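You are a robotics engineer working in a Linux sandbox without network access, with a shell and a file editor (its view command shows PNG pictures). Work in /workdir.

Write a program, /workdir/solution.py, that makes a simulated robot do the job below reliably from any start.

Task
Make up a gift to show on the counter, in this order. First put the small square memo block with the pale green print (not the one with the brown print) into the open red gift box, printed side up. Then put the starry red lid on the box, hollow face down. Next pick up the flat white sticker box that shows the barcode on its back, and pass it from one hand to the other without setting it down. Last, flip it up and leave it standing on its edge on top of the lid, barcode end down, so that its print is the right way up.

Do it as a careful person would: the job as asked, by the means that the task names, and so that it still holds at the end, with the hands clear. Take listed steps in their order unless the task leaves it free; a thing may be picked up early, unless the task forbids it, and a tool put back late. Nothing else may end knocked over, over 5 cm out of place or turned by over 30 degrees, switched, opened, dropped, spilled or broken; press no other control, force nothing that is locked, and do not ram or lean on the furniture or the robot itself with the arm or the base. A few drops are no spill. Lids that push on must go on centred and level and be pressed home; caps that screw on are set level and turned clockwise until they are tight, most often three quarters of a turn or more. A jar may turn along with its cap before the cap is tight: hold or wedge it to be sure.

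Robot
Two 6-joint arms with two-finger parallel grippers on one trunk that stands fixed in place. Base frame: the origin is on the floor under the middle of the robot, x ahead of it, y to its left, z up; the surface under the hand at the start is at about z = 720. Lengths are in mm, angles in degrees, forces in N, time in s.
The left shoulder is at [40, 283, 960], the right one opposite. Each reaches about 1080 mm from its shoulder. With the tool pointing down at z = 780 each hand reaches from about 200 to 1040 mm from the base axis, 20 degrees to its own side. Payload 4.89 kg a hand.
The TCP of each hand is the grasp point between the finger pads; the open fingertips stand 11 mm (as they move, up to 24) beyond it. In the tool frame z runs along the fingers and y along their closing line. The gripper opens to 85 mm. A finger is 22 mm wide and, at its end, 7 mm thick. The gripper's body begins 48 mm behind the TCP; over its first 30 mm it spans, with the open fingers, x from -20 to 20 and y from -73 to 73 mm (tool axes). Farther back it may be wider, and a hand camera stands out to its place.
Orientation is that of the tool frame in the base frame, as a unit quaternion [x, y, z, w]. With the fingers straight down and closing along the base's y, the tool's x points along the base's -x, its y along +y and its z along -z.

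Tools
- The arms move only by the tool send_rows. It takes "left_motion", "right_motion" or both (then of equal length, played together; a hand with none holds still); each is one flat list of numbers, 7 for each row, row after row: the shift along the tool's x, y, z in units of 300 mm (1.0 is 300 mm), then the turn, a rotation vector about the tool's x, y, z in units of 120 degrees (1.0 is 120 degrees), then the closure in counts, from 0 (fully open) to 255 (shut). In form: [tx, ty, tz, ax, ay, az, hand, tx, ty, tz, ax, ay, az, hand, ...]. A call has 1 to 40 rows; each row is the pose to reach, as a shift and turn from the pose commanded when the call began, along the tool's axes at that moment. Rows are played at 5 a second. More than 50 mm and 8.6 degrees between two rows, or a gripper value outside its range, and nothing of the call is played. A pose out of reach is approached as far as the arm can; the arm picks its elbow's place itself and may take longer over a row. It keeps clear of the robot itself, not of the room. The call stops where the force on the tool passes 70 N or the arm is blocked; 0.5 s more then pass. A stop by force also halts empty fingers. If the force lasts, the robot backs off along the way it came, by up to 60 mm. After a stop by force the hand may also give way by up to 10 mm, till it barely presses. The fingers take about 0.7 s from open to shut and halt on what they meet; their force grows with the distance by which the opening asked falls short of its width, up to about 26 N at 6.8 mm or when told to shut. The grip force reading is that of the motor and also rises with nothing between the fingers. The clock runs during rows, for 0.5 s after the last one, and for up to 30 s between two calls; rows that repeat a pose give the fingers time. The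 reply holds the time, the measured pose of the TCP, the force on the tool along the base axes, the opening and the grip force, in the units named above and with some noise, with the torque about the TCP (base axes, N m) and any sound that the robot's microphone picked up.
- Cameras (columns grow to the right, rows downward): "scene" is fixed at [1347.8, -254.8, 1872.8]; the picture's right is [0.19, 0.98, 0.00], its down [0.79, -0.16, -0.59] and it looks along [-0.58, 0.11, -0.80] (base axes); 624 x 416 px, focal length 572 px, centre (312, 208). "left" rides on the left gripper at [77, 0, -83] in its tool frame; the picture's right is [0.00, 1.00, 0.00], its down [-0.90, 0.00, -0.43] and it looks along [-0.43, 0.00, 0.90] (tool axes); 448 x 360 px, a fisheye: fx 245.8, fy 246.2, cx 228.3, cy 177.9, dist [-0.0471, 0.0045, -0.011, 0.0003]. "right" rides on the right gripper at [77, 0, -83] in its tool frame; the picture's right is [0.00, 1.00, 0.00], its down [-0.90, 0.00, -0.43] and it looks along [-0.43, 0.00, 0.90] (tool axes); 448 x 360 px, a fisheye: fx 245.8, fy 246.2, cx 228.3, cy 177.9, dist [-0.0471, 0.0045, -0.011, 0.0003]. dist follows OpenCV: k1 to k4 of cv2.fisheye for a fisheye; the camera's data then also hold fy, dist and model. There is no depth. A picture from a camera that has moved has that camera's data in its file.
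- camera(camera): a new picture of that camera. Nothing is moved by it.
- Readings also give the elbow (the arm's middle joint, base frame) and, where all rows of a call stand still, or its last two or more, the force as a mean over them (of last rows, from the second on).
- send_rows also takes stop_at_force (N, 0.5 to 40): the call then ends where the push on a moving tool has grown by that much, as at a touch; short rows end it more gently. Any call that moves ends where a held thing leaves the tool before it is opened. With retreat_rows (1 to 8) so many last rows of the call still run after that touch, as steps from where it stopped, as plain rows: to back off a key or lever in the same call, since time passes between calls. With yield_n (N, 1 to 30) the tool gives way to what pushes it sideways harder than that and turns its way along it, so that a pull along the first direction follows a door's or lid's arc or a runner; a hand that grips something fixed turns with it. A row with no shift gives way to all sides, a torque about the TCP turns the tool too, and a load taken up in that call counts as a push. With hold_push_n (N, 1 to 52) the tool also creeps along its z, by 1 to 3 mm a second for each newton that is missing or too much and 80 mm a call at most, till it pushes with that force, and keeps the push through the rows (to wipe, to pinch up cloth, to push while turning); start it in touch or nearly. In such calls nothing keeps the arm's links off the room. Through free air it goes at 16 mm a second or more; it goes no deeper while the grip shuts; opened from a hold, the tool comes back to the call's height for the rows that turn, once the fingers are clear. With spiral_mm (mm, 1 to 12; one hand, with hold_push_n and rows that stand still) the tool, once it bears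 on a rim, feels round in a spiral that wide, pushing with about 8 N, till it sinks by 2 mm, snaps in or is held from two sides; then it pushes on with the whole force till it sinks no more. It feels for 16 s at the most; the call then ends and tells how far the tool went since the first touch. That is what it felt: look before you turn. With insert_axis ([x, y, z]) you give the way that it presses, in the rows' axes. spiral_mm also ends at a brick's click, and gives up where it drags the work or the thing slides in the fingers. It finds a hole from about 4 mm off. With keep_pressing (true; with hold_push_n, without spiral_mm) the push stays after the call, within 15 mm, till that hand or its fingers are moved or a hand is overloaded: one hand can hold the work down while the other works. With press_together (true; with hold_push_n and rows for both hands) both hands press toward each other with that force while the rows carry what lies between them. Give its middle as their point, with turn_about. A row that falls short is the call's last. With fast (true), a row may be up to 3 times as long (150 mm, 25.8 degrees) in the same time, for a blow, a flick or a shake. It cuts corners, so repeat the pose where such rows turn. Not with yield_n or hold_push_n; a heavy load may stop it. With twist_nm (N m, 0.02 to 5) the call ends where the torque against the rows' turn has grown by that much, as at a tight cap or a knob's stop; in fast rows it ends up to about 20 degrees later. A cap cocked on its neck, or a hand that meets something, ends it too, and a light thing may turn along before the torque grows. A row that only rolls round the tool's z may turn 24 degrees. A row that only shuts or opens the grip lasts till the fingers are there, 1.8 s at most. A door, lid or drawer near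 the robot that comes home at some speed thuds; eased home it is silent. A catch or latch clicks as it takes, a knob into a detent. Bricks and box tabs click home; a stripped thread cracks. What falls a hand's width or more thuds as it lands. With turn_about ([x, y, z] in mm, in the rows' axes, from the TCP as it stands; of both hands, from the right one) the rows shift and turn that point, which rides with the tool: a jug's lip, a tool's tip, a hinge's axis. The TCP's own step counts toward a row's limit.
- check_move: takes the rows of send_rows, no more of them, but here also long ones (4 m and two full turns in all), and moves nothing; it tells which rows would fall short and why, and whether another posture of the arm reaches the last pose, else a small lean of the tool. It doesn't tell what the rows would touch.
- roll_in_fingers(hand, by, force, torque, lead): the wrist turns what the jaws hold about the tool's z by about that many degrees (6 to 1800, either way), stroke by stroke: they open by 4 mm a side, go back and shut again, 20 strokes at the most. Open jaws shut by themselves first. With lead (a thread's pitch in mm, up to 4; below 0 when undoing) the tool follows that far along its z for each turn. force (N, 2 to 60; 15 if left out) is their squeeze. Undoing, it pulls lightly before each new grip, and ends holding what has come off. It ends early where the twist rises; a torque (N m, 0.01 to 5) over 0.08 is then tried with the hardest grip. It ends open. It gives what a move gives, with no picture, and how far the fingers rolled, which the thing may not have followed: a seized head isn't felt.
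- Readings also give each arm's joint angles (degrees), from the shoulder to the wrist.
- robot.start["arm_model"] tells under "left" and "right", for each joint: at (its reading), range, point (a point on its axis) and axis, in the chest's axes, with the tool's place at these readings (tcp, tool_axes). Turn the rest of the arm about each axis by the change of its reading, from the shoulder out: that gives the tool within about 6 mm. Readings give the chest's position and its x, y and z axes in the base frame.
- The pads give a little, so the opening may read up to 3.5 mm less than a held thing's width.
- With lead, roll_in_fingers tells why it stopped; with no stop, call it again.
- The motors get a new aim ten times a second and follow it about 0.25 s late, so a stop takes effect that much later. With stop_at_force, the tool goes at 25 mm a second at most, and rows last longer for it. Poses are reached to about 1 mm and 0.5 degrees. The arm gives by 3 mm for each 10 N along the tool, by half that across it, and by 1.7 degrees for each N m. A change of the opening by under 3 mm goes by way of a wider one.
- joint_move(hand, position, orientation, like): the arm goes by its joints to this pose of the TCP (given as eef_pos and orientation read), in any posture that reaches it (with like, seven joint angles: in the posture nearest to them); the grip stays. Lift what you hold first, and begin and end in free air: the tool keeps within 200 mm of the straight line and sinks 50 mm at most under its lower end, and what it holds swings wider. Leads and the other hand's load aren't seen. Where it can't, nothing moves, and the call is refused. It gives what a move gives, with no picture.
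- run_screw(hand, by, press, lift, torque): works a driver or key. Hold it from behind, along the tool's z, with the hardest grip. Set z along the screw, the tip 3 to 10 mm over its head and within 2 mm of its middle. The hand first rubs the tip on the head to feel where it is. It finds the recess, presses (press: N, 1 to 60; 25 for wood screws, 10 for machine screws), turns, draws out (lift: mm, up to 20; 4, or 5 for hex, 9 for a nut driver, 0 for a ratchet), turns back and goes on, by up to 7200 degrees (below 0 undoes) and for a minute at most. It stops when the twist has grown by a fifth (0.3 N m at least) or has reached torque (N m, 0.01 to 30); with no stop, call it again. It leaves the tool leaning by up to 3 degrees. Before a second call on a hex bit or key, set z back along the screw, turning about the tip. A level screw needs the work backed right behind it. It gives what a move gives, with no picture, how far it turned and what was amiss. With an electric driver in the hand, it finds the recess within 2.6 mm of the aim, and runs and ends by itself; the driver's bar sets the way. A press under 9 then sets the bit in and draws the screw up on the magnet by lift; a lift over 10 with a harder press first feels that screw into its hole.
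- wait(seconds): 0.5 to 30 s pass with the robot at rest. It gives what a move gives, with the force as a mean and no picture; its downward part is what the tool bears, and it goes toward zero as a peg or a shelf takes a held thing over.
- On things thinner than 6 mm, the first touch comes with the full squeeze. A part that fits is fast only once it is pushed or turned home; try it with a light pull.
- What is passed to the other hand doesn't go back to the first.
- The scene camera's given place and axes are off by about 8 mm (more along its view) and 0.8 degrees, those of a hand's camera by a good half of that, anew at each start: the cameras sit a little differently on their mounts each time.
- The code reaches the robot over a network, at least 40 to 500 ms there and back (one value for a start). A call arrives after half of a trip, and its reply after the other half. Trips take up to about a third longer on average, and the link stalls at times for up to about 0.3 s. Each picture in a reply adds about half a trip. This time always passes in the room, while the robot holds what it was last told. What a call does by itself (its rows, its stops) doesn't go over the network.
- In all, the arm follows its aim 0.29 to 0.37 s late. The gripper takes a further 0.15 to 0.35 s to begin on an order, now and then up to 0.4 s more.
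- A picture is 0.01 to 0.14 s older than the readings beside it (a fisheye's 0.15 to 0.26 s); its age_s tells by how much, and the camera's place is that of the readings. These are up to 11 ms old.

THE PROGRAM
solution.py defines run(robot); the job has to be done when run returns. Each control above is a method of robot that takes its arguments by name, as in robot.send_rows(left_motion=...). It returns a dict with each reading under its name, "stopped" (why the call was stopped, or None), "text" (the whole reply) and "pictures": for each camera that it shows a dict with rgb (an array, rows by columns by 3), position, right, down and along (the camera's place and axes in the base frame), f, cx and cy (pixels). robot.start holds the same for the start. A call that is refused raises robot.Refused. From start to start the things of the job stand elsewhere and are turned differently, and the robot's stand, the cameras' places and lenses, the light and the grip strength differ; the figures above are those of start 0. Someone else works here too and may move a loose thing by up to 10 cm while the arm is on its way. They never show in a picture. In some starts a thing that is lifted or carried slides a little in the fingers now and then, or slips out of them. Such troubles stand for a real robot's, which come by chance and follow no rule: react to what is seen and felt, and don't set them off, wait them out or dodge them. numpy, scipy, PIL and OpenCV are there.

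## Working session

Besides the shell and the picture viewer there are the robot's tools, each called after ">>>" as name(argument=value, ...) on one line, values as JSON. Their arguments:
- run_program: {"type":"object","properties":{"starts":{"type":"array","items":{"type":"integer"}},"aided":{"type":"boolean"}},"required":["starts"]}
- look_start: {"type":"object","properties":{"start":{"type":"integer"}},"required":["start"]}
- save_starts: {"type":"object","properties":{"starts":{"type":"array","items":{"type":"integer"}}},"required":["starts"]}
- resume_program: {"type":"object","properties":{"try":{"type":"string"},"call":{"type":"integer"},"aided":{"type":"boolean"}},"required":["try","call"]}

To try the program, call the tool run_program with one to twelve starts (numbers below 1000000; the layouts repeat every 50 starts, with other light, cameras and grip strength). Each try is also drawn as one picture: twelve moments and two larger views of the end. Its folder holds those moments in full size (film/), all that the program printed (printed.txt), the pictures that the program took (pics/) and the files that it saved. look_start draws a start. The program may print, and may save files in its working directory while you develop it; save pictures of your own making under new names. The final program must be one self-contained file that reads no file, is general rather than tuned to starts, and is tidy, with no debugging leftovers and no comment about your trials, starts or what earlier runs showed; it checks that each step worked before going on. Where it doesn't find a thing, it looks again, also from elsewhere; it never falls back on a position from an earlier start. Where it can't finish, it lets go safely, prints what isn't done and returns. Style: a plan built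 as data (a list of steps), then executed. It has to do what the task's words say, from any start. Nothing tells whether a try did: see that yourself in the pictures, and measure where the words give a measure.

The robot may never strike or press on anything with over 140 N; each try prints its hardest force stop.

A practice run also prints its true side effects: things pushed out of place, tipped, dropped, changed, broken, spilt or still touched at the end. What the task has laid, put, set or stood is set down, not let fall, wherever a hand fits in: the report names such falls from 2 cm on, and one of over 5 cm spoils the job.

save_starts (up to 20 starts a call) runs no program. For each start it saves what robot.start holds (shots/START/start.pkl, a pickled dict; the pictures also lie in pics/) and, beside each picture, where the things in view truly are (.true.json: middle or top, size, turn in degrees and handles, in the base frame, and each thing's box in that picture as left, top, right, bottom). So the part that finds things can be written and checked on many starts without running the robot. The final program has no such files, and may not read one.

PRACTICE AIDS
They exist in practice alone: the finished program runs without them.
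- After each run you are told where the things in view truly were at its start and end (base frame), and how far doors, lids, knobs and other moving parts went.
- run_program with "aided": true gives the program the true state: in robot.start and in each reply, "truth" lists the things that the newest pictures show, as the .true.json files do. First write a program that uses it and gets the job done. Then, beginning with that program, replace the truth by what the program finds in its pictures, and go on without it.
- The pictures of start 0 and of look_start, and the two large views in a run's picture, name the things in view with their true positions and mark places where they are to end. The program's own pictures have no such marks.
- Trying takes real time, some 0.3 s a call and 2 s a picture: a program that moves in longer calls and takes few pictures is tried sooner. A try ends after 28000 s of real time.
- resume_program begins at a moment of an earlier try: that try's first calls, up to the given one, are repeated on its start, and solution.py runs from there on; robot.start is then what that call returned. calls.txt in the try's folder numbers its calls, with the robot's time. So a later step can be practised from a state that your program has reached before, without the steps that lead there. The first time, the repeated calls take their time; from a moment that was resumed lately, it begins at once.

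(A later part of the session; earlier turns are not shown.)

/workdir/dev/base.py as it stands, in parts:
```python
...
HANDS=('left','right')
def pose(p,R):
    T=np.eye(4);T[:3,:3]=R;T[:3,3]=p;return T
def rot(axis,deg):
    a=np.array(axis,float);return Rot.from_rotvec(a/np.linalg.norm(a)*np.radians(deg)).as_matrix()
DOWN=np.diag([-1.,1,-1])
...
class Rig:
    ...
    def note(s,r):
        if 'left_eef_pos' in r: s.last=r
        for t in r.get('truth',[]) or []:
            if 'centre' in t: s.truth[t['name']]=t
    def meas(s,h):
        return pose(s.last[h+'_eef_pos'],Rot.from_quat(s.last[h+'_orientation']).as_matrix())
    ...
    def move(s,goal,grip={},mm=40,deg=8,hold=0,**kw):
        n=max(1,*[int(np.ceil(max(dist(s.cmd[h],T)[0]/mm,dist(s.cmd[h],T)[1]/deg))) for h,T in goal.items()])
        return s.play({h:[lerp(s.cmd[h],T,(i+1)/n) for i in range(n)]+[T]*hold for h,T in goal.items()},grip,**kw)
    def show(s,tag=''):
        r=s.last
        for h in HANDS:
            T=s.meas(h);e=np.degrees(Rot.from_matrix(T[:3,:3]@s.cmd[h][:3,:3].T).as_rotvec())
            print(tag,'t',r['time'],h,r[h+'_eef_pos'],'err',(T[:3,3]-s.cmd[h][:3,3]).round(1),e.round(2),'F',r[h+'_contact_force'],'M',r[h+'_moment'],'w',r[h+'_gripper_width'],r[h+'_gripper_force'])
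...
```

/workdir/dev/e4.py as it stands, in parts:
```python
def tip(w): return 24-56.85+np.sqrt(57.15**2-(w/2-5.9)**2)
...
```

```bash
cd /workdir; head -36 runs/008_start24/printed.txt | cut -c1-150; P=runs/008_start24/pics; ls $P/*.png | tr '\n' ' ' | sed 's#runs/008_start24/pics/##g'
```

```text
STOP stopped in row 4 (right hand): the force on the tool changed by as much as was asked; the commanded pose now lies on the row's line, as far along
drag 7.0 [668.7, -210.9, 758.7] F [-1.9, 1.6, 4.5] None M [0.0, 0.0, 0.0] 60.8 0.5 [6.9, 38.9, 0.0, 98.9, 137.7, 90.0, 6.9] 
    lid dragged by 50,-20 [666.0, -211.0, 730.0] -26.0 0 [720.0, 740.0] box [783.0, 38.0, 750.0] 144.0
pr 17.9 sep 145.8 mid [ 667.4 -210.6  736.6] F [6.6, 14.9, 0.4] [-7.0, -14.6, 0.7] 
carry 22.4 sep 146.1 mid [ 667.2 -210.6  806.2] F [5.8, 15.6, 0.3] [-5.3, -15.2, -1.1] 
      err [-0.2  0.  -0.5] [-0.03  0.05  0.1 ]
carry 27.9 sep 145.7 mid [ 706.6 -126.6  807. ] F [6.7, 13.8, -0.2] [-6.6, -13.9, -0.4] 
      err [-0.4 -0.6  0.7] [0.23 0.07 0.1 ]
carry 33.3 sep 145.9 mid [745.4 -43.8 806.4] F [7.8, 15.5, 0.7] [-6.8, -16.1, -0.2] 
      err [-0.1  0.5 -0.5] [-0.34 -0.12 -0.01]
carry 38.7 sep 145.9 mid [784.2  37.9 807.7] F [7.4, 14.0, -0.5] [-8.0, -14.2, 0.8] 
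      err [-0.2 -0.2  0.9] [ 0.13 -0.02 -0.12]
    over [784.0, 38.0, 801.0] -36.0 1 [790.0, 812.0] box [783.0, 38.0, 750.0] 144.0
carry 40.5 sep 145.9 mid [784.6  38.  800.6] F [8.1, 12.8, -0.2] [-8.6, -13.8, -0.7] 
      err [ 0.1 -0.1 -0.2] [ 0.22 -0.1  -0.06]
carry 41.6 sep 146.1 mid [784.8  38.  800. ] F [7.9, 13.8, -0.9] [-6.9, -13.4, 0.7] 
      err [ 0.3 -0.1 -0.3] [-0.02  0.11 -0.04]
carry 43.2 sep 146.0 mid [784.3  38.4 796.9] F [8.5, 14.4, 0.0] [-8.4, -13.6, 1.0] 
      err [-0.2  0.3  0.6] [-0.02  0.11 -0.04]
carry 45.0 sep 145.9 mid [784.7  38.4 792. ] F [9.0, 13.5, 0.5] [-8.8, -13.9, -0.6] 
      err [ 0.2  0.3 -0.3] [-0.02  0.11 -0.04]
carry 47.0 sep 145.9 mid [784.2  38.2 786.7] F [7.6, 14.0, 0.0] [-8.9, -14.4, -0.9] 
      err [-0.1  0.   0.1] [ 0.04 -0.19  0.11]
carry 49.1 sep 145.9 mid [784.2  37.7 783.3] F [7.0, 14.5, 0.1] [-6.5, -14.9, 0.9] 
      err [-0.1 -0.5  2.6] [ 0.04 -0.31 -0.15]
carry 51.1 sep 146.0 mid [784.6  38.  777.3] F [6.9, 13.5, 7.5] [-8.6, -14.3, 1.9] 
      err [ 0.3 -0.2 -0.2] [-0.44  0.23  0.05]
carry 52.3 sep 145.9 mid [784.6  38.3 776.8] F [7.9, 12.2, 7.1] [-9.5, -15.9, 5.5] 
      err [0.2 0.1 1.4] [ 0.01 -0.14  0.02]
    down [784.0, 38.0, 771.0] -36.0 0 [761.0, 781.0] box [783.0, 38.0, 749.0] 144.0
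    released [783.0, 37.0, 772.0] -36.0 0 [762.0, 782.0] box [782.0, 38.0, 750.0] 144.0
STOP stopped in row 3 (left hand): the force on the tool changed by as much as was asked; the commanded pose now lies on the row's line, as far along 
drag 66.3 [545.6, 172.2, 756.7] F [2.9, -0.4, 6.3] None M [0.06, -0.06, -0.03] 60.9 0.8 [12.8, 30.3, 0.0, 116.6, 146.9, 90.0, 13.0] 
    dragged [546.0, 179.0, 729.0] -90.0 90 [720.0, 738.0] box [782.0, 38.0, 750.0] 144.0
at 74.6 [530.4, 219.0, 874.7] F [-0.3, 0.2, 0.6] None M [0.01, 0.01, -0.01] 50.5 0.1 [5.5, 47.2, 0.0, 145.3, 262.0, 85.1, -67.9] 
shut 76.2 [530.4, 219.1, 874.7] F [0.1, 0.4, -0.1] [-0.08, 0.13, 0.0] M [0.0, -0.03, 0.0] 0.0 21.2 [5.5, 47.2, 0.0, 145.3, 262.0, 85.0, -67.9] 
000_left.png 000_right.png 000_scene.png 007_scene.png 021_left.png 032_left.png 035_left.png 044_left.png 048_left.png 053_left.png 058_right.png 065_scene.png 070_scene.png 073_scene.png 076_scene.png 077_left.png 
```

View /workdir/runs/008_start24/film.png

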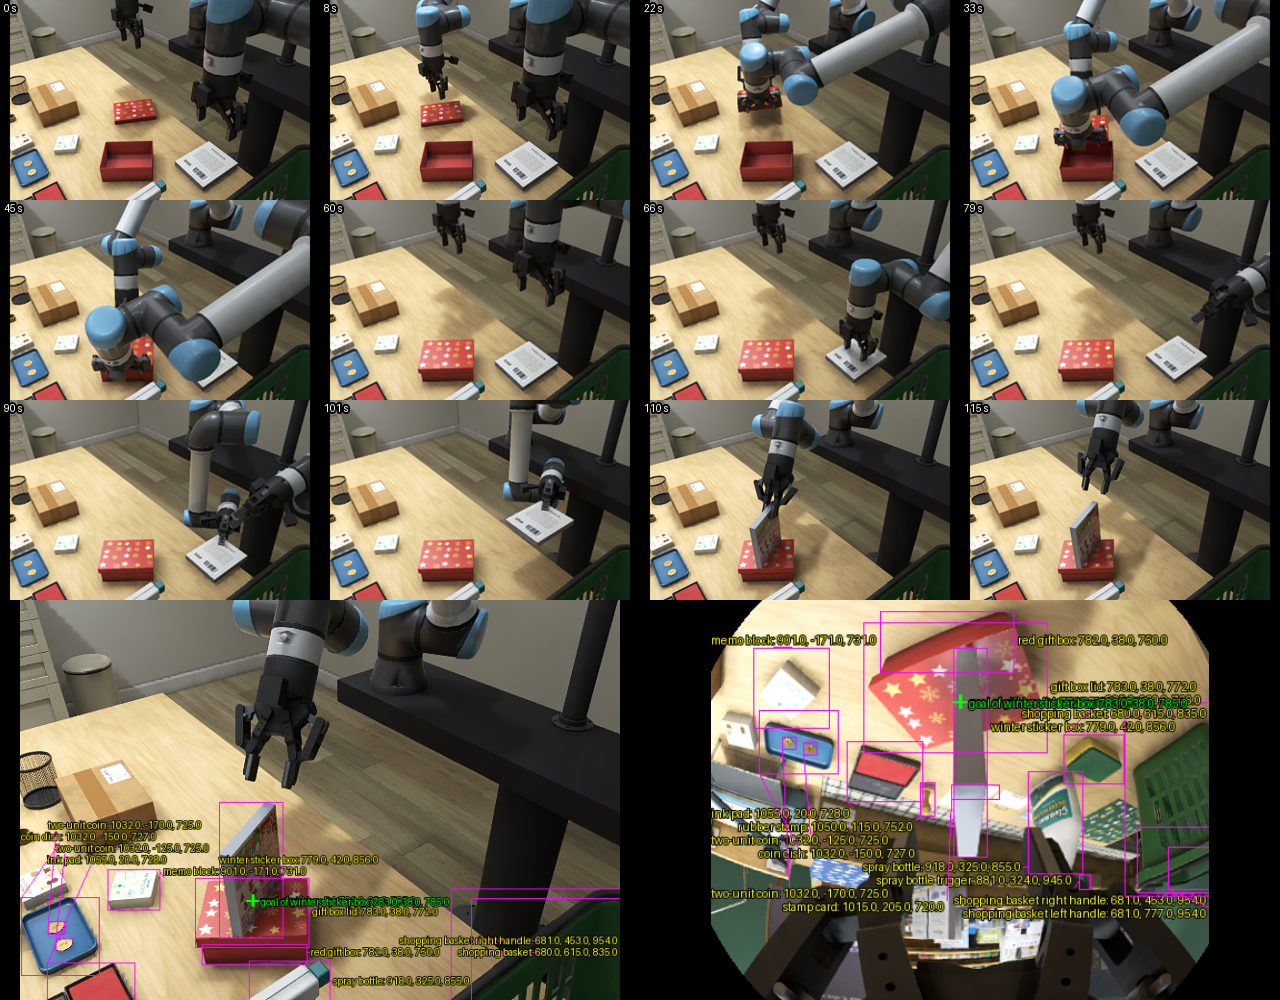

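```bash
cd /workdir; cat > dev/e5.py <<'E'
def run(robot):
    g=Rig(robot);data=[]
    def keep(c,p,tag):
        data.append(dict(cam=c,pic=p,tool=g.meas(c) if c!='scene' else None,tag=tag,truth=dict(g.truth),all=None))
    def snap(c,tag):
        r=robot.camera(camera=c);g.note(r);keep(c,r['pictures'][c],tag);data[-1]['all']=r['truth']
    memo=[t for t in robot.start['truth'] if t['name']=='memo block'][0]
    for c,p in robot.start['pictures'].items(): keep(c,p,'start')
    g.move({h:pose([*g.cmd[h][:2,3],1100],DOWN) for h in HANDS})
    V=[(560,230,1130,0,15),(800,160,1100,0,10),(740,170,1100,80,0),(720,330,1120,-70,10),(790,200,1070,-150,0)]
    for i,(x,y,z,yaw,pitch) in enumerate(V):
        if i==3: g.move({h:pose([730,s*250,1110],DOWN) for h,s in zip(HANDS,(1,-1))})
        g.move({h:pose([x,s*y,z],rot(Z,s*yaw)@rot(Y,-pitch)@DOWN) for h,s in zip(HANDS,(1,-1))},hold=2,mm=48,deg=8.4)
        g.show(str(i))
        for h in HANDS: snap(h,f'survey{i}')
    snap('scene','after')
    g.move({h:pose([560,s*330,1100],DOWN) for h,s in zip(HANDS,(1,-1))},mm=48,deg=8.4)
    for name,h in (('memo','right' if memo['centre'][1]<0 else 'left'),('gift box lid','right'),('red gift box','left'),('winter sticker box','left')):
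        c=np.array((memo if name=='memo' else g.truth[name])['centre']);base=np.array([60,420 if h=='left' else -420])
        d=c[:2]-base;yaw=np.degrees(np.arctan2(d[1],d[0]));R=rot(Z,yaw)@rot(Y,-(15 if np.linalg.norm(d)>860 else 0))@DOWN
        eye=c-R@np.array([-.2,0,.98])*(210 if name=='memo' else 260)
        T=pose(eye-R@[77,0,-83],R);home=g.cmd[h].copy();U=pose([*(T[:2,3]*.8+home[:2,3]*.2),1030],R)
        g.move({h:U});g.move({h:T},hold=2);snap(h,name);g.move({h:U});g.move({h:home})
    pickle.dump(dict(data=data,memo=memo),open('survey.pkl','wb'))
E
cat dev/base.py dev/e5.py > solution.py
```

```text
(no output)
```

>>> run_program(starts=[0,3,9,11,14,17,21,29], aided=true)

```text
start 0: the program ran to its end; ended at 61 s after 39 calls; force stops 0; side effects: none; picture: runs/009_start0/film.png
truly, at the start (base frame, mm): memo block middle [860.0, 27.0, 731.0], turned 90.0 degrees; red gift box top [753.0, 30.0, 721.0], turned 93.0 degrees; gift box lid middle [637.0, -379.0, 730.0], turned -119.0 degrees; red gift box middle [753.0, 30.0, 750.0], turned 93.0 degrees; winter sticker box middle [641.0, 230.0, 729.0], turned -90.0 degrees; shopping basket right handle middle [731.0, 503.0, 954.0], turned to 90.0 degrees (shut 90.0, open -12.0); spray bottle trigger middle [928.0, 375.0, 945.0], turned to -0.0 degrees (shut 0.0, open 20.0); sponge middle [855.0, 370.0, 736.0]; parcel middle [910.0, -370.0, 755.0], turned -93.0 degrees; spray bottle middle [965.0, 375.0, 855.0], turned 0.0 degrees
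truly, at the end (base frame, mm): memo block middle [860.0, 27.0, 731.0], turned 90.0 degrees; red gift box top [753.0, 30.0, 721.0], turned 93.0 degrees; gift box lid middle [637.0, -379.0, 730.0], turned -119.0 degrees; red gift box middle [753.0, 30.0, 750.0], turned 93.0 degrees; winter sticker box middle [641.0, 230.0, 729.0], turned -90.0 degrees; shopping basket right handle middle [731.0, 503.0, 954.0], turned to 90.0 degrees (shut 90.0, open -12.0); spray bottle trigger middle [928.0, 375.0, 945.0], turned to -0.0 degrees (shut 0.0, open 20.0)
truly, parts that move: shopping basket right handle turns from 90 (shut) to -12 (open) degrees: 90 at the start, 90 to 90 on the way, 90 at the end; spray bottle trigger turns from 0 (shut) to 20 (open) degrees: -0 at the start, -0 to -0 on the way, -0 at the end
0 t 3.1 left [561.5, 231.6, 1130.3] err [1.5 1.6 0.3] [ 0.01 -0.17 -0.11] F [0.2, 0.4, -0.2] M [-0.02, -0.01, 0.0] w 85.2 0.0
0 t 3.1 right [559.9, -230.7, 1129.7] err [-0.1 -0.7 -0.3] [-0.13 -0.06  0.1 ] F [-0.3, -0.2, 0.2] M [0.02, 0.0, 0.0] w 85.1 0.0
1 t 6.3 left [802.0, 160.7, 1099.6] err [ 2.   0.7 -0.4] [-0.01 -0.21  0.11] F [0.4, 0.8, 0.2] M [0.0, -0.03, -0.01] w 85.2 0.0
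1 t 6.3 right [800.7, -159.2, 1100.6] err [0.7 0.8 0.6] [ 0.13  0.02 -0.22] F [-0.7, -0.1, -0.3] M [0.02, -0.04, 0.01] w 85.1 0.1
2 t 10.3 left [739.8, 170.2, 1099.5] err [-0.2  0.2 -0.5] [0.   0.   0.18] F [0.0, 0.4, 0.2] M [0.01, -0.02, 0.03] w 85.2 0.1
2 t 10.3 right [740.4, -169.3, 1100.4] err [0.4 0.7 0.4] [ 0.09 -0.07 -0.02] F [-0.7, 0.1, 0.1] M [0.01, 0.03, -0.02] w 85.1 0.0
3 t 16.7 left [720.5, 330.3, 1120.0] err [0.5 0.3 0. ] [ 0.24 -0.24  0.13] F [-0.6, 0.5, 0.3] M [0.03, -0.02, 0.0] w 85.2 0.1
3 t 16.7 right [719.9, -328.9, 1120.4] err [-0.1  1.1  0.4] [ 0.17 -0.24 -0.05] F [0.0, 0.5, -0.6] M [0.01, -0.03, -0.01] w 85.1 0.1
4 t 20.7 left [790.7, 198.9, 1070.1] err [ 0.7 -1.1  0.1] [-0.2   0.3   0.02] F [0.2, -0.8, -0.5] M [-0.01, -0.01, 0.02] w 85.2 0.0
4 t 20.7 right [790.5, -199.4, 1070.2] err [0.5 0.6 0.2] [ 0.14  0.08 -0.13] F [0.6, -0.6, 0.1] M [-0.01, 0.01, 0.01] w 85.1 0.2

start 3: the program ran to its end; ended at 63 s after 39 calls; force stops 0; side effects: none; picture: runs/009_start3/film.png
truly, at the start (base frame, mm): memo block middle [1000.0, 190.0, 731.0], turned 40.0 degrees; red gift box top [769.0, 86.0, 721.0], turned 160.0 degrees; gift box lid middle [908.0, -92.0, 730.0], turned 21.0 degrees; red gift box middle [769.0, 86.0, 750.0], turned 160.0 degrees; winter sticker box middle [691.0, 280.0, 729.0], turned -90.0 degrees; shopping basket right handle middle [781.0, 553.0, 954.0], turned to 90.0 degrees (shut 90.0, open -12.0); parcel middle [960.0, -320.0, 755.0], turned -93.0 degrees; marker pen middle [932.0, -475.0, 729.0], turned -15.0 degrees; shopping basket middle [780.0, 715.0, 835.0], turned -90.0 degrees
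truly, at the end (base frame, mm): memo block middle [1000.0, 190.0, 731.0], turned 40.0 degrees; red gift box top [769.0, 86.0, 721.0], turned 160.0 degrees; gift box lid middle [908.0, -92.0, 730.0], turned 21.0 degrees; red gift box middle [769.0, 86.0, 750.0], turned 160.0 degrees; winter sticker box middle [691.0, 280.0, 729.0], turned -90.0 degrees; shopping basket right handle middle [781.0, 553.0, 954.0], turned to 90.0 degrees (shut 90.0, open -12.0)
truly, parts that move: shopping basket right handle turns from 90 (shut) to -12 (open) degrees: 90 at the start, 90 to 90 on the way, 90 at the end; spray bottle trigger turns from 0 (shut) to 20 (open) degrees: -0 at the start, -0 to -0 on the way, -0 at the end; sealer arm turns from -18 (shut) to 0 (open) degrees: -18 at the start, -18 to -18 on the way, -18 at the end
0 t 3.5 left [560.9, 230.8, 1131.0] err [0.9 0.8 1. ] [-0.03  0.07  0.23] F [-0.6, 0.3, 0.5] M [0.04, -0.01, -0.02] w 85.4 0.1
0 t 3.5 right [558.6, -230.9, 1131.4] err [-1.4 -0.9  1.4] [ 0.   -0.06  0.  ] F [-0.5, 0.4, -0.6] M [-0.03, 0.01, 0.02] w 85.4 0.0
1 t 6.6 left [799.6, 160.2, 1100.9] err [-0.4  0.2  0.9] [-0.01  0.02  0.11] F [-0.3, -0.5, -0.4] M [-0.02, 0.03, -0.01] w 85.4 0.1
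1 t 6.6 right [798.1, -160.9, 1099.7] err [-1.9 -0.9 -0.3] [-0.09  0.13 -0.24] F [0.0, 0.1, 0.1] M [-0.02, -0.01, 0.0] w 85.4 0.0
2 t 10.6 left [739.5, 169.4, 1099.9] err [-0.5 -0.6 -0.1] [ 0.18  0.15 -0.14] F [-0.2, 0.4, 1.2] M [-0.01, 0.02, 0.0] w 85.4 0.1
2 t 10.6 right [739.8, -169.2, 1100.1] err [-0.2  0.8  0.1] [0.06 0.25 0.14] F [0.3, -0.9, -0.5] M [0.02, 0.01, 0.01] w 85.4 0.0
3 t 17.2 left [720.2, 329.5, 1119.4] err [ 0.2 -0.5 -0.6] [-0.13  0.02  0.1 ] F [0.4, -0.4, -0.4] M [0.01, 0.0, -0.01] w 85.4 0.0
3 t 17.2 right [720.3, -329.8, 1120.7] err [0.3 0.2 0.7] [-0.02  0.04 -0.03] F [1.1, -0.4, 0.1] M [0.03, 0.0, -0.04] w 85.4 0.0
4 t 21.1 left [789.7, 199.1, 1070.0] err [-0.3 -0.9  0. ] [-0.08 -0.14 -0.09] F [-0.1, -0.3, -0.5] M [-0.03, -0.01, 0.0] w 85.4 0.1
4 t 21.1 right [789.2, -200.7, 1070.2] err [-0.8 -0.7  0.2] [-0.08  0.14 -0.13] F [-0.5, 0.2, 0.0] M [0.01, 0.0, 0.0] w 85.4 0.0

start 9: the program ran to its end; ended at 55 s after 39 calls; force stops 0; side effects: none; picture: runs/009_start9/film.png
truly, at the start (base frame, mm): memo block middle [808.0, -151.0, 731.0], turned 40.0 degrees; red gift box top [631.0, 47.0, 721.0], turned -168.0 degrees; gift box lid middle [662.0, -450.0, 730.0], turned 172.0 degrees; red gift box middle [631.0, 47.0, 750.0], turned -168.0 degrees; winter sticker box middle [641.0, 230.0, 729.0], turned -90.0 degrees; shopping basket right handle middle [731.0, 503.0, 954.0], turned to 90.0 degrees (shut 90.0, open -12.0)
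truly, at the end (base frame, mm): memo block middle [808.0, -151.0, 731.0], turned 40.0 degrees; red gift box top [631.0, 47.0, 721.0], turned -168.0 degrees; gift box lid middle [662.0, -450.0, 730.0], turned 172.0 degrees; red gift box middle [631.0, 47.0, 750.0], turned -168.0 degrees; winter sticker box middle [641.0, 230.0, 729.0], turned -90.0 degrees; shopping basket right handle middle [731.0, 503.0, 954.0], turned to 90.0 degrees (shut 90.0, open -12.0); spray bottle trigger middle [928.0, 375.0, 945.0], turned to -0.0 degrees (shut 0.0, open 20.0)
truly, parts that move: shopping basket right handle turns from 90 (shut) to -12 (open) degrees: 90 at the start, 90 to 90 on the way, 90 at the end; spray bottle trigger turns from 0 (shut) to 20 (open) degrees: -0 at the start, -0 to -0 on the way, -0 at the end
0 t 3.4 left [557.9, 228.4, 1129.8] err [-2.1 -1.6 -0.2] [ 0.24  0.18 -0.08] F [-0.8, 0.6, 0.8] M [0.0, 0.01, 0.0] w 85.1 0.0
0 t 3.4 right [559.6, -230.3, 1130.3] err [-0.4 -0.3  0.3] [ 0.13  0.18 -0.1 ] F [-0.9, 0.2, 0.5] M [0.01, 0.0, -0.02] w 85.3 0.1
1 t 6.0 left [800.9, 158.4, 1099.2] err [ 0.9 -1.6 -0.8] [-0.24  0.02  0.09] F [-0.4, -0.4, -0.8] M [0.01, 0.02, 0.01] w 85.1 0.0
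1 t 6.0 right [802.1, -160.6, 1099.3] err [ 2.1 -0.6 -0.7] [ 0.02 -0.21 -0.23] F [-1.1, 0.0, 0.2] M [-0.01, 0.01, 0.02] w 85.3 0.1
2 t 9.5 left [740.2, 170.8, 1100.7] err [0.2 0.8 0.7] [-0.06  0.25  0.02] F [0.3, 0.4, 0.1] M [0.01, 0.03, 0.01] w 85.1 0.1
2 t 9.5 right [739.7, -169.2, 1099.9] err [-0.3  0.8 -0.1] [ 0.09 -0.07 -0.18] F [0.7, -0.5, 0.1] M [-0.04, 0.02, -0.03] w 85.3 0.1
3 t 15.7 left [720.3, 329.9, 1120.0] err [ 0.3 -0.1  0. ] [ 0.03  0.03 -0.06] F [0.0, -0.3, 0.0] M [0.01, -0.02, 0.02] w 85.1 0.1
3 t 15.7 right [719.4, -329.5, 1119.9] err [-0.6  0.5 -0.1] [ 0.07  0.11 -0.09] F [0.1, 0.4, -0.4] M [0.02, 0.01, 0.0] w 85.3 0.1
4 t 19.1 left [790.2, 199.1, 1069.6] err [ 0.2 -0.9 -0.4] [ 0.    0.   -0.09] F [0.1, 0.8, -0.1] M [0.01, 0.01, 0.02] w 85.1 0.0
4 t 19.1 right [789.4, -199.3, 1070.0] err [-0.6  0.7  0. ] [ 0.08 -0.14 -0.02] F [-0.4, 0.2, -0.2] M [-0.02, 0.05, 0.03] w 85.3 0.0

start 11: the program ran to its end; ended at 57 s after 39 calls; force stops 0; side effects: none; picture: runs/009_start11/film.png
truly, at the start (base frame, mm): memo block middle [814.0, -154.0, 731.0], turned -38.0 degrees; red gift box top [669.0, -97.0, 721.0], turned -64.0 degrees; gift box lid middle [650.0, -420.0, 730.0], turned -90.0 degrees; red gift box middle [669.0, -97.0, 750.0], turned -64.0 degrees; winter sticker box middle [591.0, 180.0, 729.0], turned -90.0 degrees; parcel middle [860.0, -420.0, 755.0], turned -93.0 degrees; shopping basket right handle middle [681.0, 453.0, 954.0], turned to 90.0 degrees (shut 90.0, open -12.0); marker pen middle [832.0, -575.0, 729.0], turned -15.0 degrees; sponge middle [805.0, 320.0, 736.0]; pen pot middle [950.0, -578.0, 769.0], turned -90.0 degrees; spray bottle middle [915.0, 325.0, 855.0], turned 0.0 degrees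; empty tape core middle [1020.0, -450.0, 730.0], turned -90.0 degrees; memo block middle [1028.0, -280.0, 731.0], turned -86.0 degrees
truly, at the end (base frame, mm): memo block middle [814.0, -154.0, 731.0], turned -38.0 degrees; red gift box top [669.0, -97.0, 721.0], turned -64.0 degrees; gift box lid middle [650.0, -420.0, 730.0], turned -90.0 degrees; red gift box middle [669.0, -97.0, 750.0], turned -64.0 degrees; winter sticker box middle [591.0, 180.0, 729.0], turned -90.0 degrees; spray bottle trigger middle [878.0, 325.0, 945.0], turned to -0.0 degrees (shut 0.0, open 20.0); shopping basket middle [680.0, 615.0, 835.0], turned -90.0 degrees; sponge middle [805.0, 320.0, 736.0]
truly, parts that move: shopping basket right handle turns from 90 (shut) to -12 (open) degrees: 90 at the start, 90 to 90 on the way, 90 at the end; spray bottle trigger turns from 0 (shut) to 20 (open) degrees: -0 at the start, -0 to -0 on the way, -0 at the end; sealer arm turns from -18 (shut) to 0 (open) degrees: -18 at the start, -18 to -18 on the way, -18 at the end
0 t 3.6 left [558.4, 230.2, 1127.2] err [-1.6  0.2 -2.8] [ 0.01  0.07 -0.11] F [1.2, -0.4, -0.2] M [-0.01, 0.04, 0.01] w 85.2 0.1
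0 t 3.6 right [558.8, -230.1, 1129.8] err [-1.2 -0.1 -0.2] [ 0.01  0.18 -0.11] F [0.0, -0.4, -0.6] M [-0.01, 0.0, 0.0] w 85.2 0.0
1 t 6.5 left [799.3, 158.2, 1097.2] err [-0.7 -1.8 -2.8] [-0.24  0.02  0.09] F [-0.9, 1.1, 1.0] M [-0.04, -0.03, 0.01] w 85.2 0.0
1 t 6.5 right [798.0, -158.4, 1100.4] err [-2.   1.6  0.4] [-0.32 -0.21 -0.26] F [-0.6, 0.8, -0.6] M [0.02, 0.01, 0.02] w 85.2 0.0
2 t 10.1 left [739.7, 169.4, 1100.4] err [-0.3 -0.6  0.4] [-0.06  0.25  0.02] F [-0.8, -0.4, -0.4] M [-0.01, 0.0, 0.0] w 85.2 0.0
2 t 10.1 right [740.6, -169.4, 1100.0] err [0.6 0.6 0. ] [ 0.16  0.01 -0.02] F [-0.2, -0.9, 1.7] M [0.01, 0.0, 0.02] w 85.2 0.1
3 t 16.2 left [719.7, 330.0, 1119.7] err [-0.3  0.  -0.3] [-0.11 -0.15  0.04] F [-0.3, 0.3, -0.8] M [0.0, 0.0, -0.01] w 85.2 0.2
3 t 16.2 right [719.9, -328.7, 1118.9] err [-0.1  1.3 -1.1] [-0.15 -0.19  0.04] F [0.0, 0.1, 0.0] M [0.02, 0.01, -0.04] w 85.2 0.1
4 t 19.7 left [789.5, 201.4, 1067.8] err [-0.5  1.4 -2.2] [ 0.17 -0.19  0.02] F [0.2, 0.6, -0.5] M [-0.02, -0.01, 0.03] w 85.2 0.0
4 t 19.7 right [788.8, -200.4, 1069.9] err [-1.2 -0.4 -0.1] [-0.08  0.14 -0.02] F [-0.3, -0.3, 0.3] M [0.02, -0.01, -0.01] w 85.2 0.1

start 14: the program ran to its end; ended at 62 s after 39 calls; force stops 0; side effects: none; picture: runs/009_start14/film.png
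truly, at the start (base frame, mm): memo block middle [1027.0, -214.0, 731.0], turned -73.0 degrees; red gift box top [924.0, -12.0, 721.0], turned -22.0 degrees; gift box lid middle [738.0, -145.0, 730.0], turned -94.0 degrees; red gift box middle [924.0, -12.0, 750.0], turned -22.0 degrees; winter sticker box middle [691.0, 180.0, 729.0], turned -90.0 degrees; shopping basket right handle middle [781.0, 453.0, 954.0], turned to 90.0 degrees (shut 90.0, open -12.0); spray bottle trigger middle [978.0, 325.0, 945.0], turned to -0.0 degrees (shut 0.0, open 20.0); parcel middle [960.0, -420.0, 755.0], turned -93.0 degrees; sponge middle [905.0, 320.0, 736.0]
truly, at the end (base frame, mm): memo block middle [1027.0, -214.0, 731.0], turned -73.0 degrees; red gift box top [924.0, -12.0, 721.0], turned -22.0 degrees; gift box lid middle [738.0, -145.0, 730.0], turned -94.0 degrees; red gift box middle [924.0, -12.0, 750.0], turned -22.0 degrees; winter sticker box middle [691.0, 180.0, 729.0], turned -90.0 degrees; shopping basket right handle middle [781.0, 453.0, 954.0], turned to 90.0 degrees (shut 90.0, open -12.0); shopping basket middle [780.0, 615.0, 835.0], turned -90.0 degrees; spray bottle trigger middle [978.0, 325.0, 945.0], turned to -0.0 degrees (shut 0.0, open 20.0)
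truly, parts that move: shopping basket right handle turns from 90 (shut) to -12 (open) degrees: 90 at the start, 90 to 90 on the way, 90 at the end; spray bottle trigger turns from 0 (shut) to 20 (open) degrees: -0 at the start, -0 to -0 on the way, -0 at the end; sealer arm turns from -18 (shut) to 0 (open) degrees: -18 at the start, -18 to -18 on the way, -18 at the end; sealer time dial turns from -60 (shut) to 60 (open) degrees: -60 at the start, -60 to -60 on the way, -60 at the end
0 t 3.8 left [560.1, 231.0, 1130.3] err [0.1 1.  0.3] [-0.11 -0.06 -0.01] F [-1.3, 0.2, -0.1] M [-0.02, -0.06, -0.04] w 85.2 0.0
0 t 3.8 right [559.3, -230.0, 1128.9] err [-0.7  0.  -1.1] [-0.21  0.07 -0.14] F [-0.3, 0.1, 0.8] M [-0.01, 0.01, 0.01] w 85.1 0.1
1 t 6.2 left [800.1, 160.4, 1099.5] err [ 0.1  0.4 -0.5] [-0.13 -0.1   0.22] F [0.3, 0.4, -0.7] M [0.02, -0.01, 0.01] w 85.2 0.0
1 t 6.2 right [799.7, -160.8, 1099.9] err [-0.3 -0.8 -0.1] [-0.01 -0.1   0.11] F [0.3, -0.1, 1.2] M [0.01, 0.01, 0.02] w 85.1 0.0
2 t 9.6 left [739.5, 170.2, 1100.2] err [-0.5  0.2  0.2] [-0.24  0.1   0.1 ] F [-0.5, 0.3, -0.1] M [-0.03, -0.01, 0.03] w 85.2 0.1
2 t 9.6 right [740.3, -169.7, 1099.9] err [ 0.3  0.3 -0.1] [ 0.07  0.09 -0.02] F [0.1, 0.0, 0.3] M [0.04, 0.04, 0.05] w 85.1 0.0
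3 t 15.4 left [719.5, 330.4, 1120.1] err [-0.5  0.4  0.1] [-0.17  0.17  0.02] F [-0.1, 0.4, 0.4] M [-0.01, -0.01, -0.01] w 85.2 0.1
3 t 15.4 right [720.3, -329.0, 1120.1] err [0.3 1.  0.1] [ 0.02 -0.2  -0.21] F [0.6, 0.3, 0.1] M [0.02, 0.01, 0.0] w 85.1 0.0
4 t 18.7 left [790.1, 200.8, 1070.5] err [0.1 0.8 0.5] [-0.17  0.19  0.02] F [-0.2, -0.5, 0.7] M [0.0, 0.0, -0.01] w 85.2 0.1
4 t 18.7 right [790.3, -199.4, 1069.1] err [ 0.3  0.6 -0.9] [ 0.06  0.22 -0.27] F [-0.6, -0.2, 0.0] M [0.02, 0.0, 0.03] w 85.1 0.1

start 17: the program ran to its end; ended at 58 s after 39 calls; force stops 0; side effects: none; picture: runs/009_start17/film.png
truly, at the start (base frame, mm): memo block middle [951.0, -22.0, 731.0], turned -176.0 degrees; red gift box top [743.0, -39.0, 721.0], turned -162.0 degrees; gift box lid middle [667.0, -227.0, 730.0], turned -19.0 degrees; red gift box middle [743.0, -39.0, 750.0], turned -162.0 degrees; winter sticker box middle [641.0, 230.0, 729.0], turned -90.0 degrees; shopping basket right handle middle [731.0, 503.0, 954.0], turned to 90.0 degrees (shut 90.0, open -12.0); spray bottle trigger middle [928.0, 375.0, 945.0], turned to -0.0 degrees (shut 0.0, open 20.0); sponge middle [855.0, 370.0, 736.0]; parcel middle [910.0, -370.0, 755.0], turned -93.0 degrees; spray bottle middle [965.0, 375.0, 855.0], turned 0.0 degrees
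truly, at the end (base frame, mm): memo block middle [951.0, -22.0, 731.0], turned -176.0 degrees; red gift box top [743.0, -39.0, 721.0], turned -162.0 degrees; gift box lid middle [667.0, -227.0, 730.0], turned -19.0 degrees; red gift box middle [743.0, -39.0, 750.0], turned -162.0 degrees; winter sticker box middle [641.0, 230.0, 729.0], turned -90.0 degrees; shopping basket right handle middle [731.0, 503.0, 954.0], turned to 90.0 degrees (shut 90.0, open -12.0); spray bottle trigger middle [928.0, 375.0, 945.0], turned to -0.0 degrees (shut 0.0, open 20.0)
truly, parts that move: shopping basket right handle turns from 90 (shut) to -12 (open) degrees: 90 at the start, 90 to 90 on the way, 90 at the end; spray bottle trigger turns from 0 (shut) to 20 (open) degrees: -0 at the start, -0 to -0 on the way, -0 at the end; sealer arm turns from -18 (shut) to 0 (open) degrees: -18 at the start, -18 to -18 on the way, -18 at the end
0 t 3.2 left [560.1, 230.0, 1130.3] err [0.1 0.  0.3] [0.   0.05 0.  ] F [0.2, -0.2, 0.2] M [0.0, 0.0, 0.0] w 85.2 0.1
0 t 3.2 right [559.1, -227.5, 1130.4] err [-0.9  2.5  0.4] [ 0.26  0.18 -0.2 ] F [0.0, 1.2, 0.1] M [-0.02, -0.01, -0.01] w 85.0 0.0
1 t 6.0 left [800.5, 161.1, 1100.5] err [0.5 1.1 0.5] [-0.12 -0.1   0.1 ] F [0.0, 0.9, 0.1] M [-0.01, -0.02, 0.0] w 85.2 0.0
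1 t 6.0 right [800.1, -160.5, 1099.8] err [ 0.1 -0.5 -0.2] [-0.02  0.02  0.23] F [0.5, -0.6, 0.0] M [0.01, 0.02, -0.01] w 85.0 0.0
2 t 9.7 left [740.2, 169.5, 1099.6] err [ 0.2 -0.5 -0.4] [0.  0.  0.1] F [-0.4, 0.0, -0.5] M [0.02, 0.0, -0.01] w 85.2 0.1
2 t 9.7 right [740.3, -169.4, 1100.6] err [0.3 0.6 0.6] [ 0.09 -0.07 -0.18] F [0.2, 0.4, 0.5] M [0.0, 0.01, 0.0] w 85.0 0.1
3 t 16.0 left [720.8, 330.0, 1119.7] err [ 0.8  0.  -0.3] [-0.07 -0.31 -0.04] F [0.5, 0.5, -0.1] M [0.01, 0.0, 0.0] w 85.2 0.0
3 t 16.0 right [720.5, -330.3, 1120.1] err [ 0.5 -0.3  0.1] [-0.15 -0.19  0.04] F [0.2, 0.5, 0.0] M [0.0, 0.03, -0.01] w 85.0 0.1
4 t 19.6 left [790.1, 200.0, 1070.7] err [0.1 0.  0.7] [ 0.08  0.14 -0.09] F [0.2, -0.7, -0.5] M [-0.02, 0.01, 0.02] w 85.2 0.0
4 t 19.6 right [789.9, -200.1, 1070.3] err [-0.1 -0.1  0.3] [0.17 0.19 0.09] F [0.0, -0.2, 0.4] M [-0.01, 0.01, -0.01] w 85.0 0.0

start 21: the program ran to its end; ended at 72 s after 39 calls; force stops 0; side effects: none; picture: runs/009_start21/film.png
truly, at the start (base frame, mm): memo block middle [922.0, -42.0, 731.0], turned 46.0 degrees; red gift box top [804.0, 153.0, 721.0], turned 0.0 degrees; gift box lid middle [707.0, -352.0, 730.0], turned 47.0 degrees; red gift box middle [804.0, 153.0, 750.0], turned 0.0 degrees; winter sticker box middle [641.0, 230.0, 729.0], turned -90.0 degrees; shopping basket right handle middle [731.0, 503.0, 954.0], turned to 90.0 degrees (shut 90.0, open -12.0); spray bottle trigger middle [928.0, 375.0, 945.0], turned to -0.0 degrees (shut 0.0, open 20.0); sponge middle [855.0, 370.0, 736.0]; spray bottle middle [965.0, 375.0, 855.0], turned 0.0 degrees; shopping basket middle [730.0, 665.0, 835.0], turned -90.0 degrees
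truly, at the end (base frame, mm): memo block middle [922.0, -42.0, 731.0], turned 46.0 degrees; red gift box top [804.0, 153.0, 721.0], turned 0.0 degrees; gift box lid middle [707.0, -352.0, 730.0], turned 47.0 degrees; red gift box middle [804.0, 153.0, 750.0], turned 0.0 degrees; winter sticker box middle [641.0, 230.0, 729.0], turned -90.0 degrees; shopping basket right handle middle [731.0, 503.0, 954.0], turned to 90.0 degrees (shut 90.0, open -12.0); spray bottle trigger middle [928.0, 375.0, 945.0], turned to -0.0 degrees (shut 0.0, open 20.0)
truly, parts that move: shopping basket right handle turns from 90 (shut) to -12 (open) degrees: 90 at the start, 90 to 90 on the way, 90 at the end; spray bottle trigger turns from 0 (shut) to 20 (open) degrees: -0 at the start, -0 to -0 on the way, -0 at the end; sealer time dial turns from -60 (shut) to 60 (open) degrees: -60 at the start, -60 to -60 on the way, -60 at the end; sealer arm turns from -18 (shut) to 0 (open) degrees: -18 at the start, -18 to -18 on the way, -18 at the end
0 t 4.0 left [560.4, 228.4, 1129.5] err [ 0.4 -1.6 -0.5] [-0.01 -0.06  0.11] F [0.3, -0.4, -0.7] M [0.01, 0.02, 0.01] w 85.2 0.1
0 t 4.0 right [559.9, -230.5, 1130.5] err [-0.1 -0.5  0.5] [0.23 0.07 0.03] F [-0.1, -0.4, 0.5] M [0.0, 0.01, 0.03] w 85.4 0.0
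1 t 8.0 left [800.3, 158.8, 1100.3] err [ 0.3 -1.2  0.3] [ 0.09 -0.1   0.24] F [0.6, 0.8, 1.1] M [0.03, 0.03, 0.0] w 85.2 0.0
1 t 8.0 right [798.3, -157.9, 1098.8] err [-1.7  2.1 -1.2] [ 0.25  0.02 -0.21] F [-0.6, -0.5, 0.2] M [-0.01, 0.01, -0.02] w 85.4 0.1
2 t 12.9 left [740.6, 170.2, 1100.8] err [0.6 0.2 0.8] [ 0.07 -0.09 -0.14] F [-0.1, 0.9, -0.5] M [0.0, -0.02, -0.02] w 85.2 0.1
2 t 12.9 right [740.1, -169.6, 1100.0] err [0.1 0.4 0. ] [ 0.07  0.09 -0.18] F [-0.5, 0.5, 0.1] M [-0.01, -0.01, 0.0] w 85.4 0.0
3 t 20.6 left [719.9, 330.4, 1120.5] err [-0.1  0.4  0.5] [ 0.12 -0.02  0.11] F [0.6, 0.3, -0.4] M [-0.02, -0.01, -0.01] w 85.2 0.1
3 t 20.6 right [721.0, -329.7, 1120.5] err [1.  0.3 0.5] [ 0.11 -0.15 -0.04] F [-0.5, 0.2, -0.4] M [0.0, -0.01, -0.01] w 85.4 0.1
4 t 25.4 left [790.2, 199.3, 1069.4] err [ 0.2 -0.7 -0.6] [0.08 0.14 0.16] F [0.0, 0.0, -0.4] M [0.01, -0.02, -0.01] w 85.2 0.0
4 t 25.4 right [790.3, -200.6, 1071.0] err [ 0.3 -0.6  1. ] [-0.08  0.14  0.09] F [-0.2, 1.2, 0.1] M [0.01, 0.04, 0.01] w 85.4 0.0

start 29: the program ran to its end; ended at 63 s after 39 calls; force stops 0; side effects: none; picture: runs/009_start29/film.png
truly, at the start (base frame, mm): memo block middle [1007.0, 133.0, 731.0], turned 0.0 degrees; red gift box top [824.0, 95.0, 721.0], turned 150.0 degrees; gift box lid middle [722.0, -157.0, 730.0], turned 169.0 degrees; red gift box middle [824.0, 95.0, 750.0], turned 150.0 degrees; winter sticker box middle [691.0, 280.0, 729.0], turned -90.0 degrees; shopping basket right handle middle [781.0, 553.0, 954.0], turned to 90.0 degrees (shut 90.0, open -12.0); spray bottle trigger middle [978.0, 425.0, 945.0], turned to -0.0 degrees (shut 0.0, open 20.0); sponge middle [905.0, 420.0, 736.0]; shopping basket middle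 [780.0, 715.0, 835.0], turned -90.0 degrees; spray bottle middle [1015.0, 425.0, 855.0], turned 0.0 degrees
truly, at the end (base frame, mm): memo block middle [1007.0, 133.0, 731.0], turned 0.0 degrees; red gift box top [824.0, 95.0, 721.0], turned 150.0 degrees; gift box lid middle [722.0, -157.0, 730.0], turned 169.0 degrees; red gift box middle [824.0, 95.0, 750.0], turned 150.0 degrees; winter sticker box middle [691.0, 280.0, 729.0], turned -90.0 degrees; shopping basket right handle middle [781.0, 553.0, 954.0], turned to 90.0 degrees (shut 90.0, open -12.0)
truly, parts that move: shopping basket right handle turns from 90 (shut) to -12 (open) degrees: 90 at the start, 90 to 90 on the way, 90 at the end; spray bottle trigger turns from 0 (shut) to 20 (open) degrees: -0 at the start, -0 to -0 on the way, -0 at the end
0 t 3.5 left [558.0, 228.6, 1131.4] err [-2.  -1.4  1.4] [ 0.1  -0.06  0.13] F [-0.2, 0.3, 1.0] M [0.04, 0.01, 0.01] w 85.3 0.0
0 t 3.5 right [559.6, -230.5, 1131.5] err [-0.4 -0.5  1.5] [ 0.   -0.06  0.  ] F [-0.2, -0.3, -0.3] M [-0.03, 0.0, 0.0] w 84.9 0.1
1 t 6.7 left [797.7, 164.1, 1104.5] err [-2.3  4.1  4.5] [-0.25  0.02  0.21] F [-0.4, 0.1, 0.1] M [-0.01, 0.02, -0.03] w 85.3 0.1
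1 t 6.7 right [799.6, -159.6, 1101.1] err [-0.4  0.4  1.1] [ 0.02  0.02 -0.23] F [-0.4, 1.1, 0.5] M [0.0, -0.01, 0.06] w 84.9 0.0
2 t 10.5 left [740.0, 171.0, 1100.5] err [0.  1.  0.5] [-0.09 -0.07 -0.23] F [1.3, 0.1, 0.4] M [-0.01, -0.01, -0.03] w 85.3 0.1
2 t 10.5 right [740.1, -169.4, 1100.3] err [0.1 0.6 0.3] [-0.09  0.07 -0.02] F [0.8, 0.4, -1.0] M [-0.02, -0.02, -0.01] w 84.9 0.1
3 t 17.1 left [720.1, 330.3, 1121.1] err [0.1 0.3 1.1] [ 0.1   0.13 -0.07] F [-0.1, 0.1, 0.4] M [-0.06, -0.02, -0.02] w 85.3 0.1
3 t 17.1 right [718.6, -330.1, 1121.1] err [-1.4 -0.1  1.1] [ 0.1  -0.15  0.05] F [-0.1, 0.6, -0.5] M [-0.01, 0.0, 0.01] w 84.9 0.1
4 t 20.9 left [790.0, 199.2, 1071.0] err [ 0.  -0.8  1. ] [-0.14  0.08  0.13] F [-0.5, 0.5, 0.4] M [-0.04, -0.01, 0.03] w 85.3 0.1
4 t 20.9 right [790.8, -198.7, 1070.0] err [0.8 1.3 0. ] [ 0.25  0.05 -0.02] F [-0.2, 0.1, 0.9] M [-0.02, 0.02, 0.0] w 84.9 0.2
```

```bash
cd /workdir
ls runs/009_start0; cat > dev/sv.py <<'E'
import pickle,sys,cv2,numpy as np
def load(s): return pickle.load(open(f'/workdir/runs/009_start{s}/survey.pkl','rb'))
if __name__=='__main__':
    D=load(int(sys.argv[1]))['data']
    ims=[d['pic']['rgb'][:,:,::-1] for d in D if d['cam']!='scene']
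    cv2.imwrite('dev/v.png',np.vstack([np.hstack(ims[i:i+4]) for i in range(0,16,4)]))
E
python3 dev/sv.py 14
```

```text
calls.txt
film
film.png
pics
printed.txt
solution.py
survey.pkl
```

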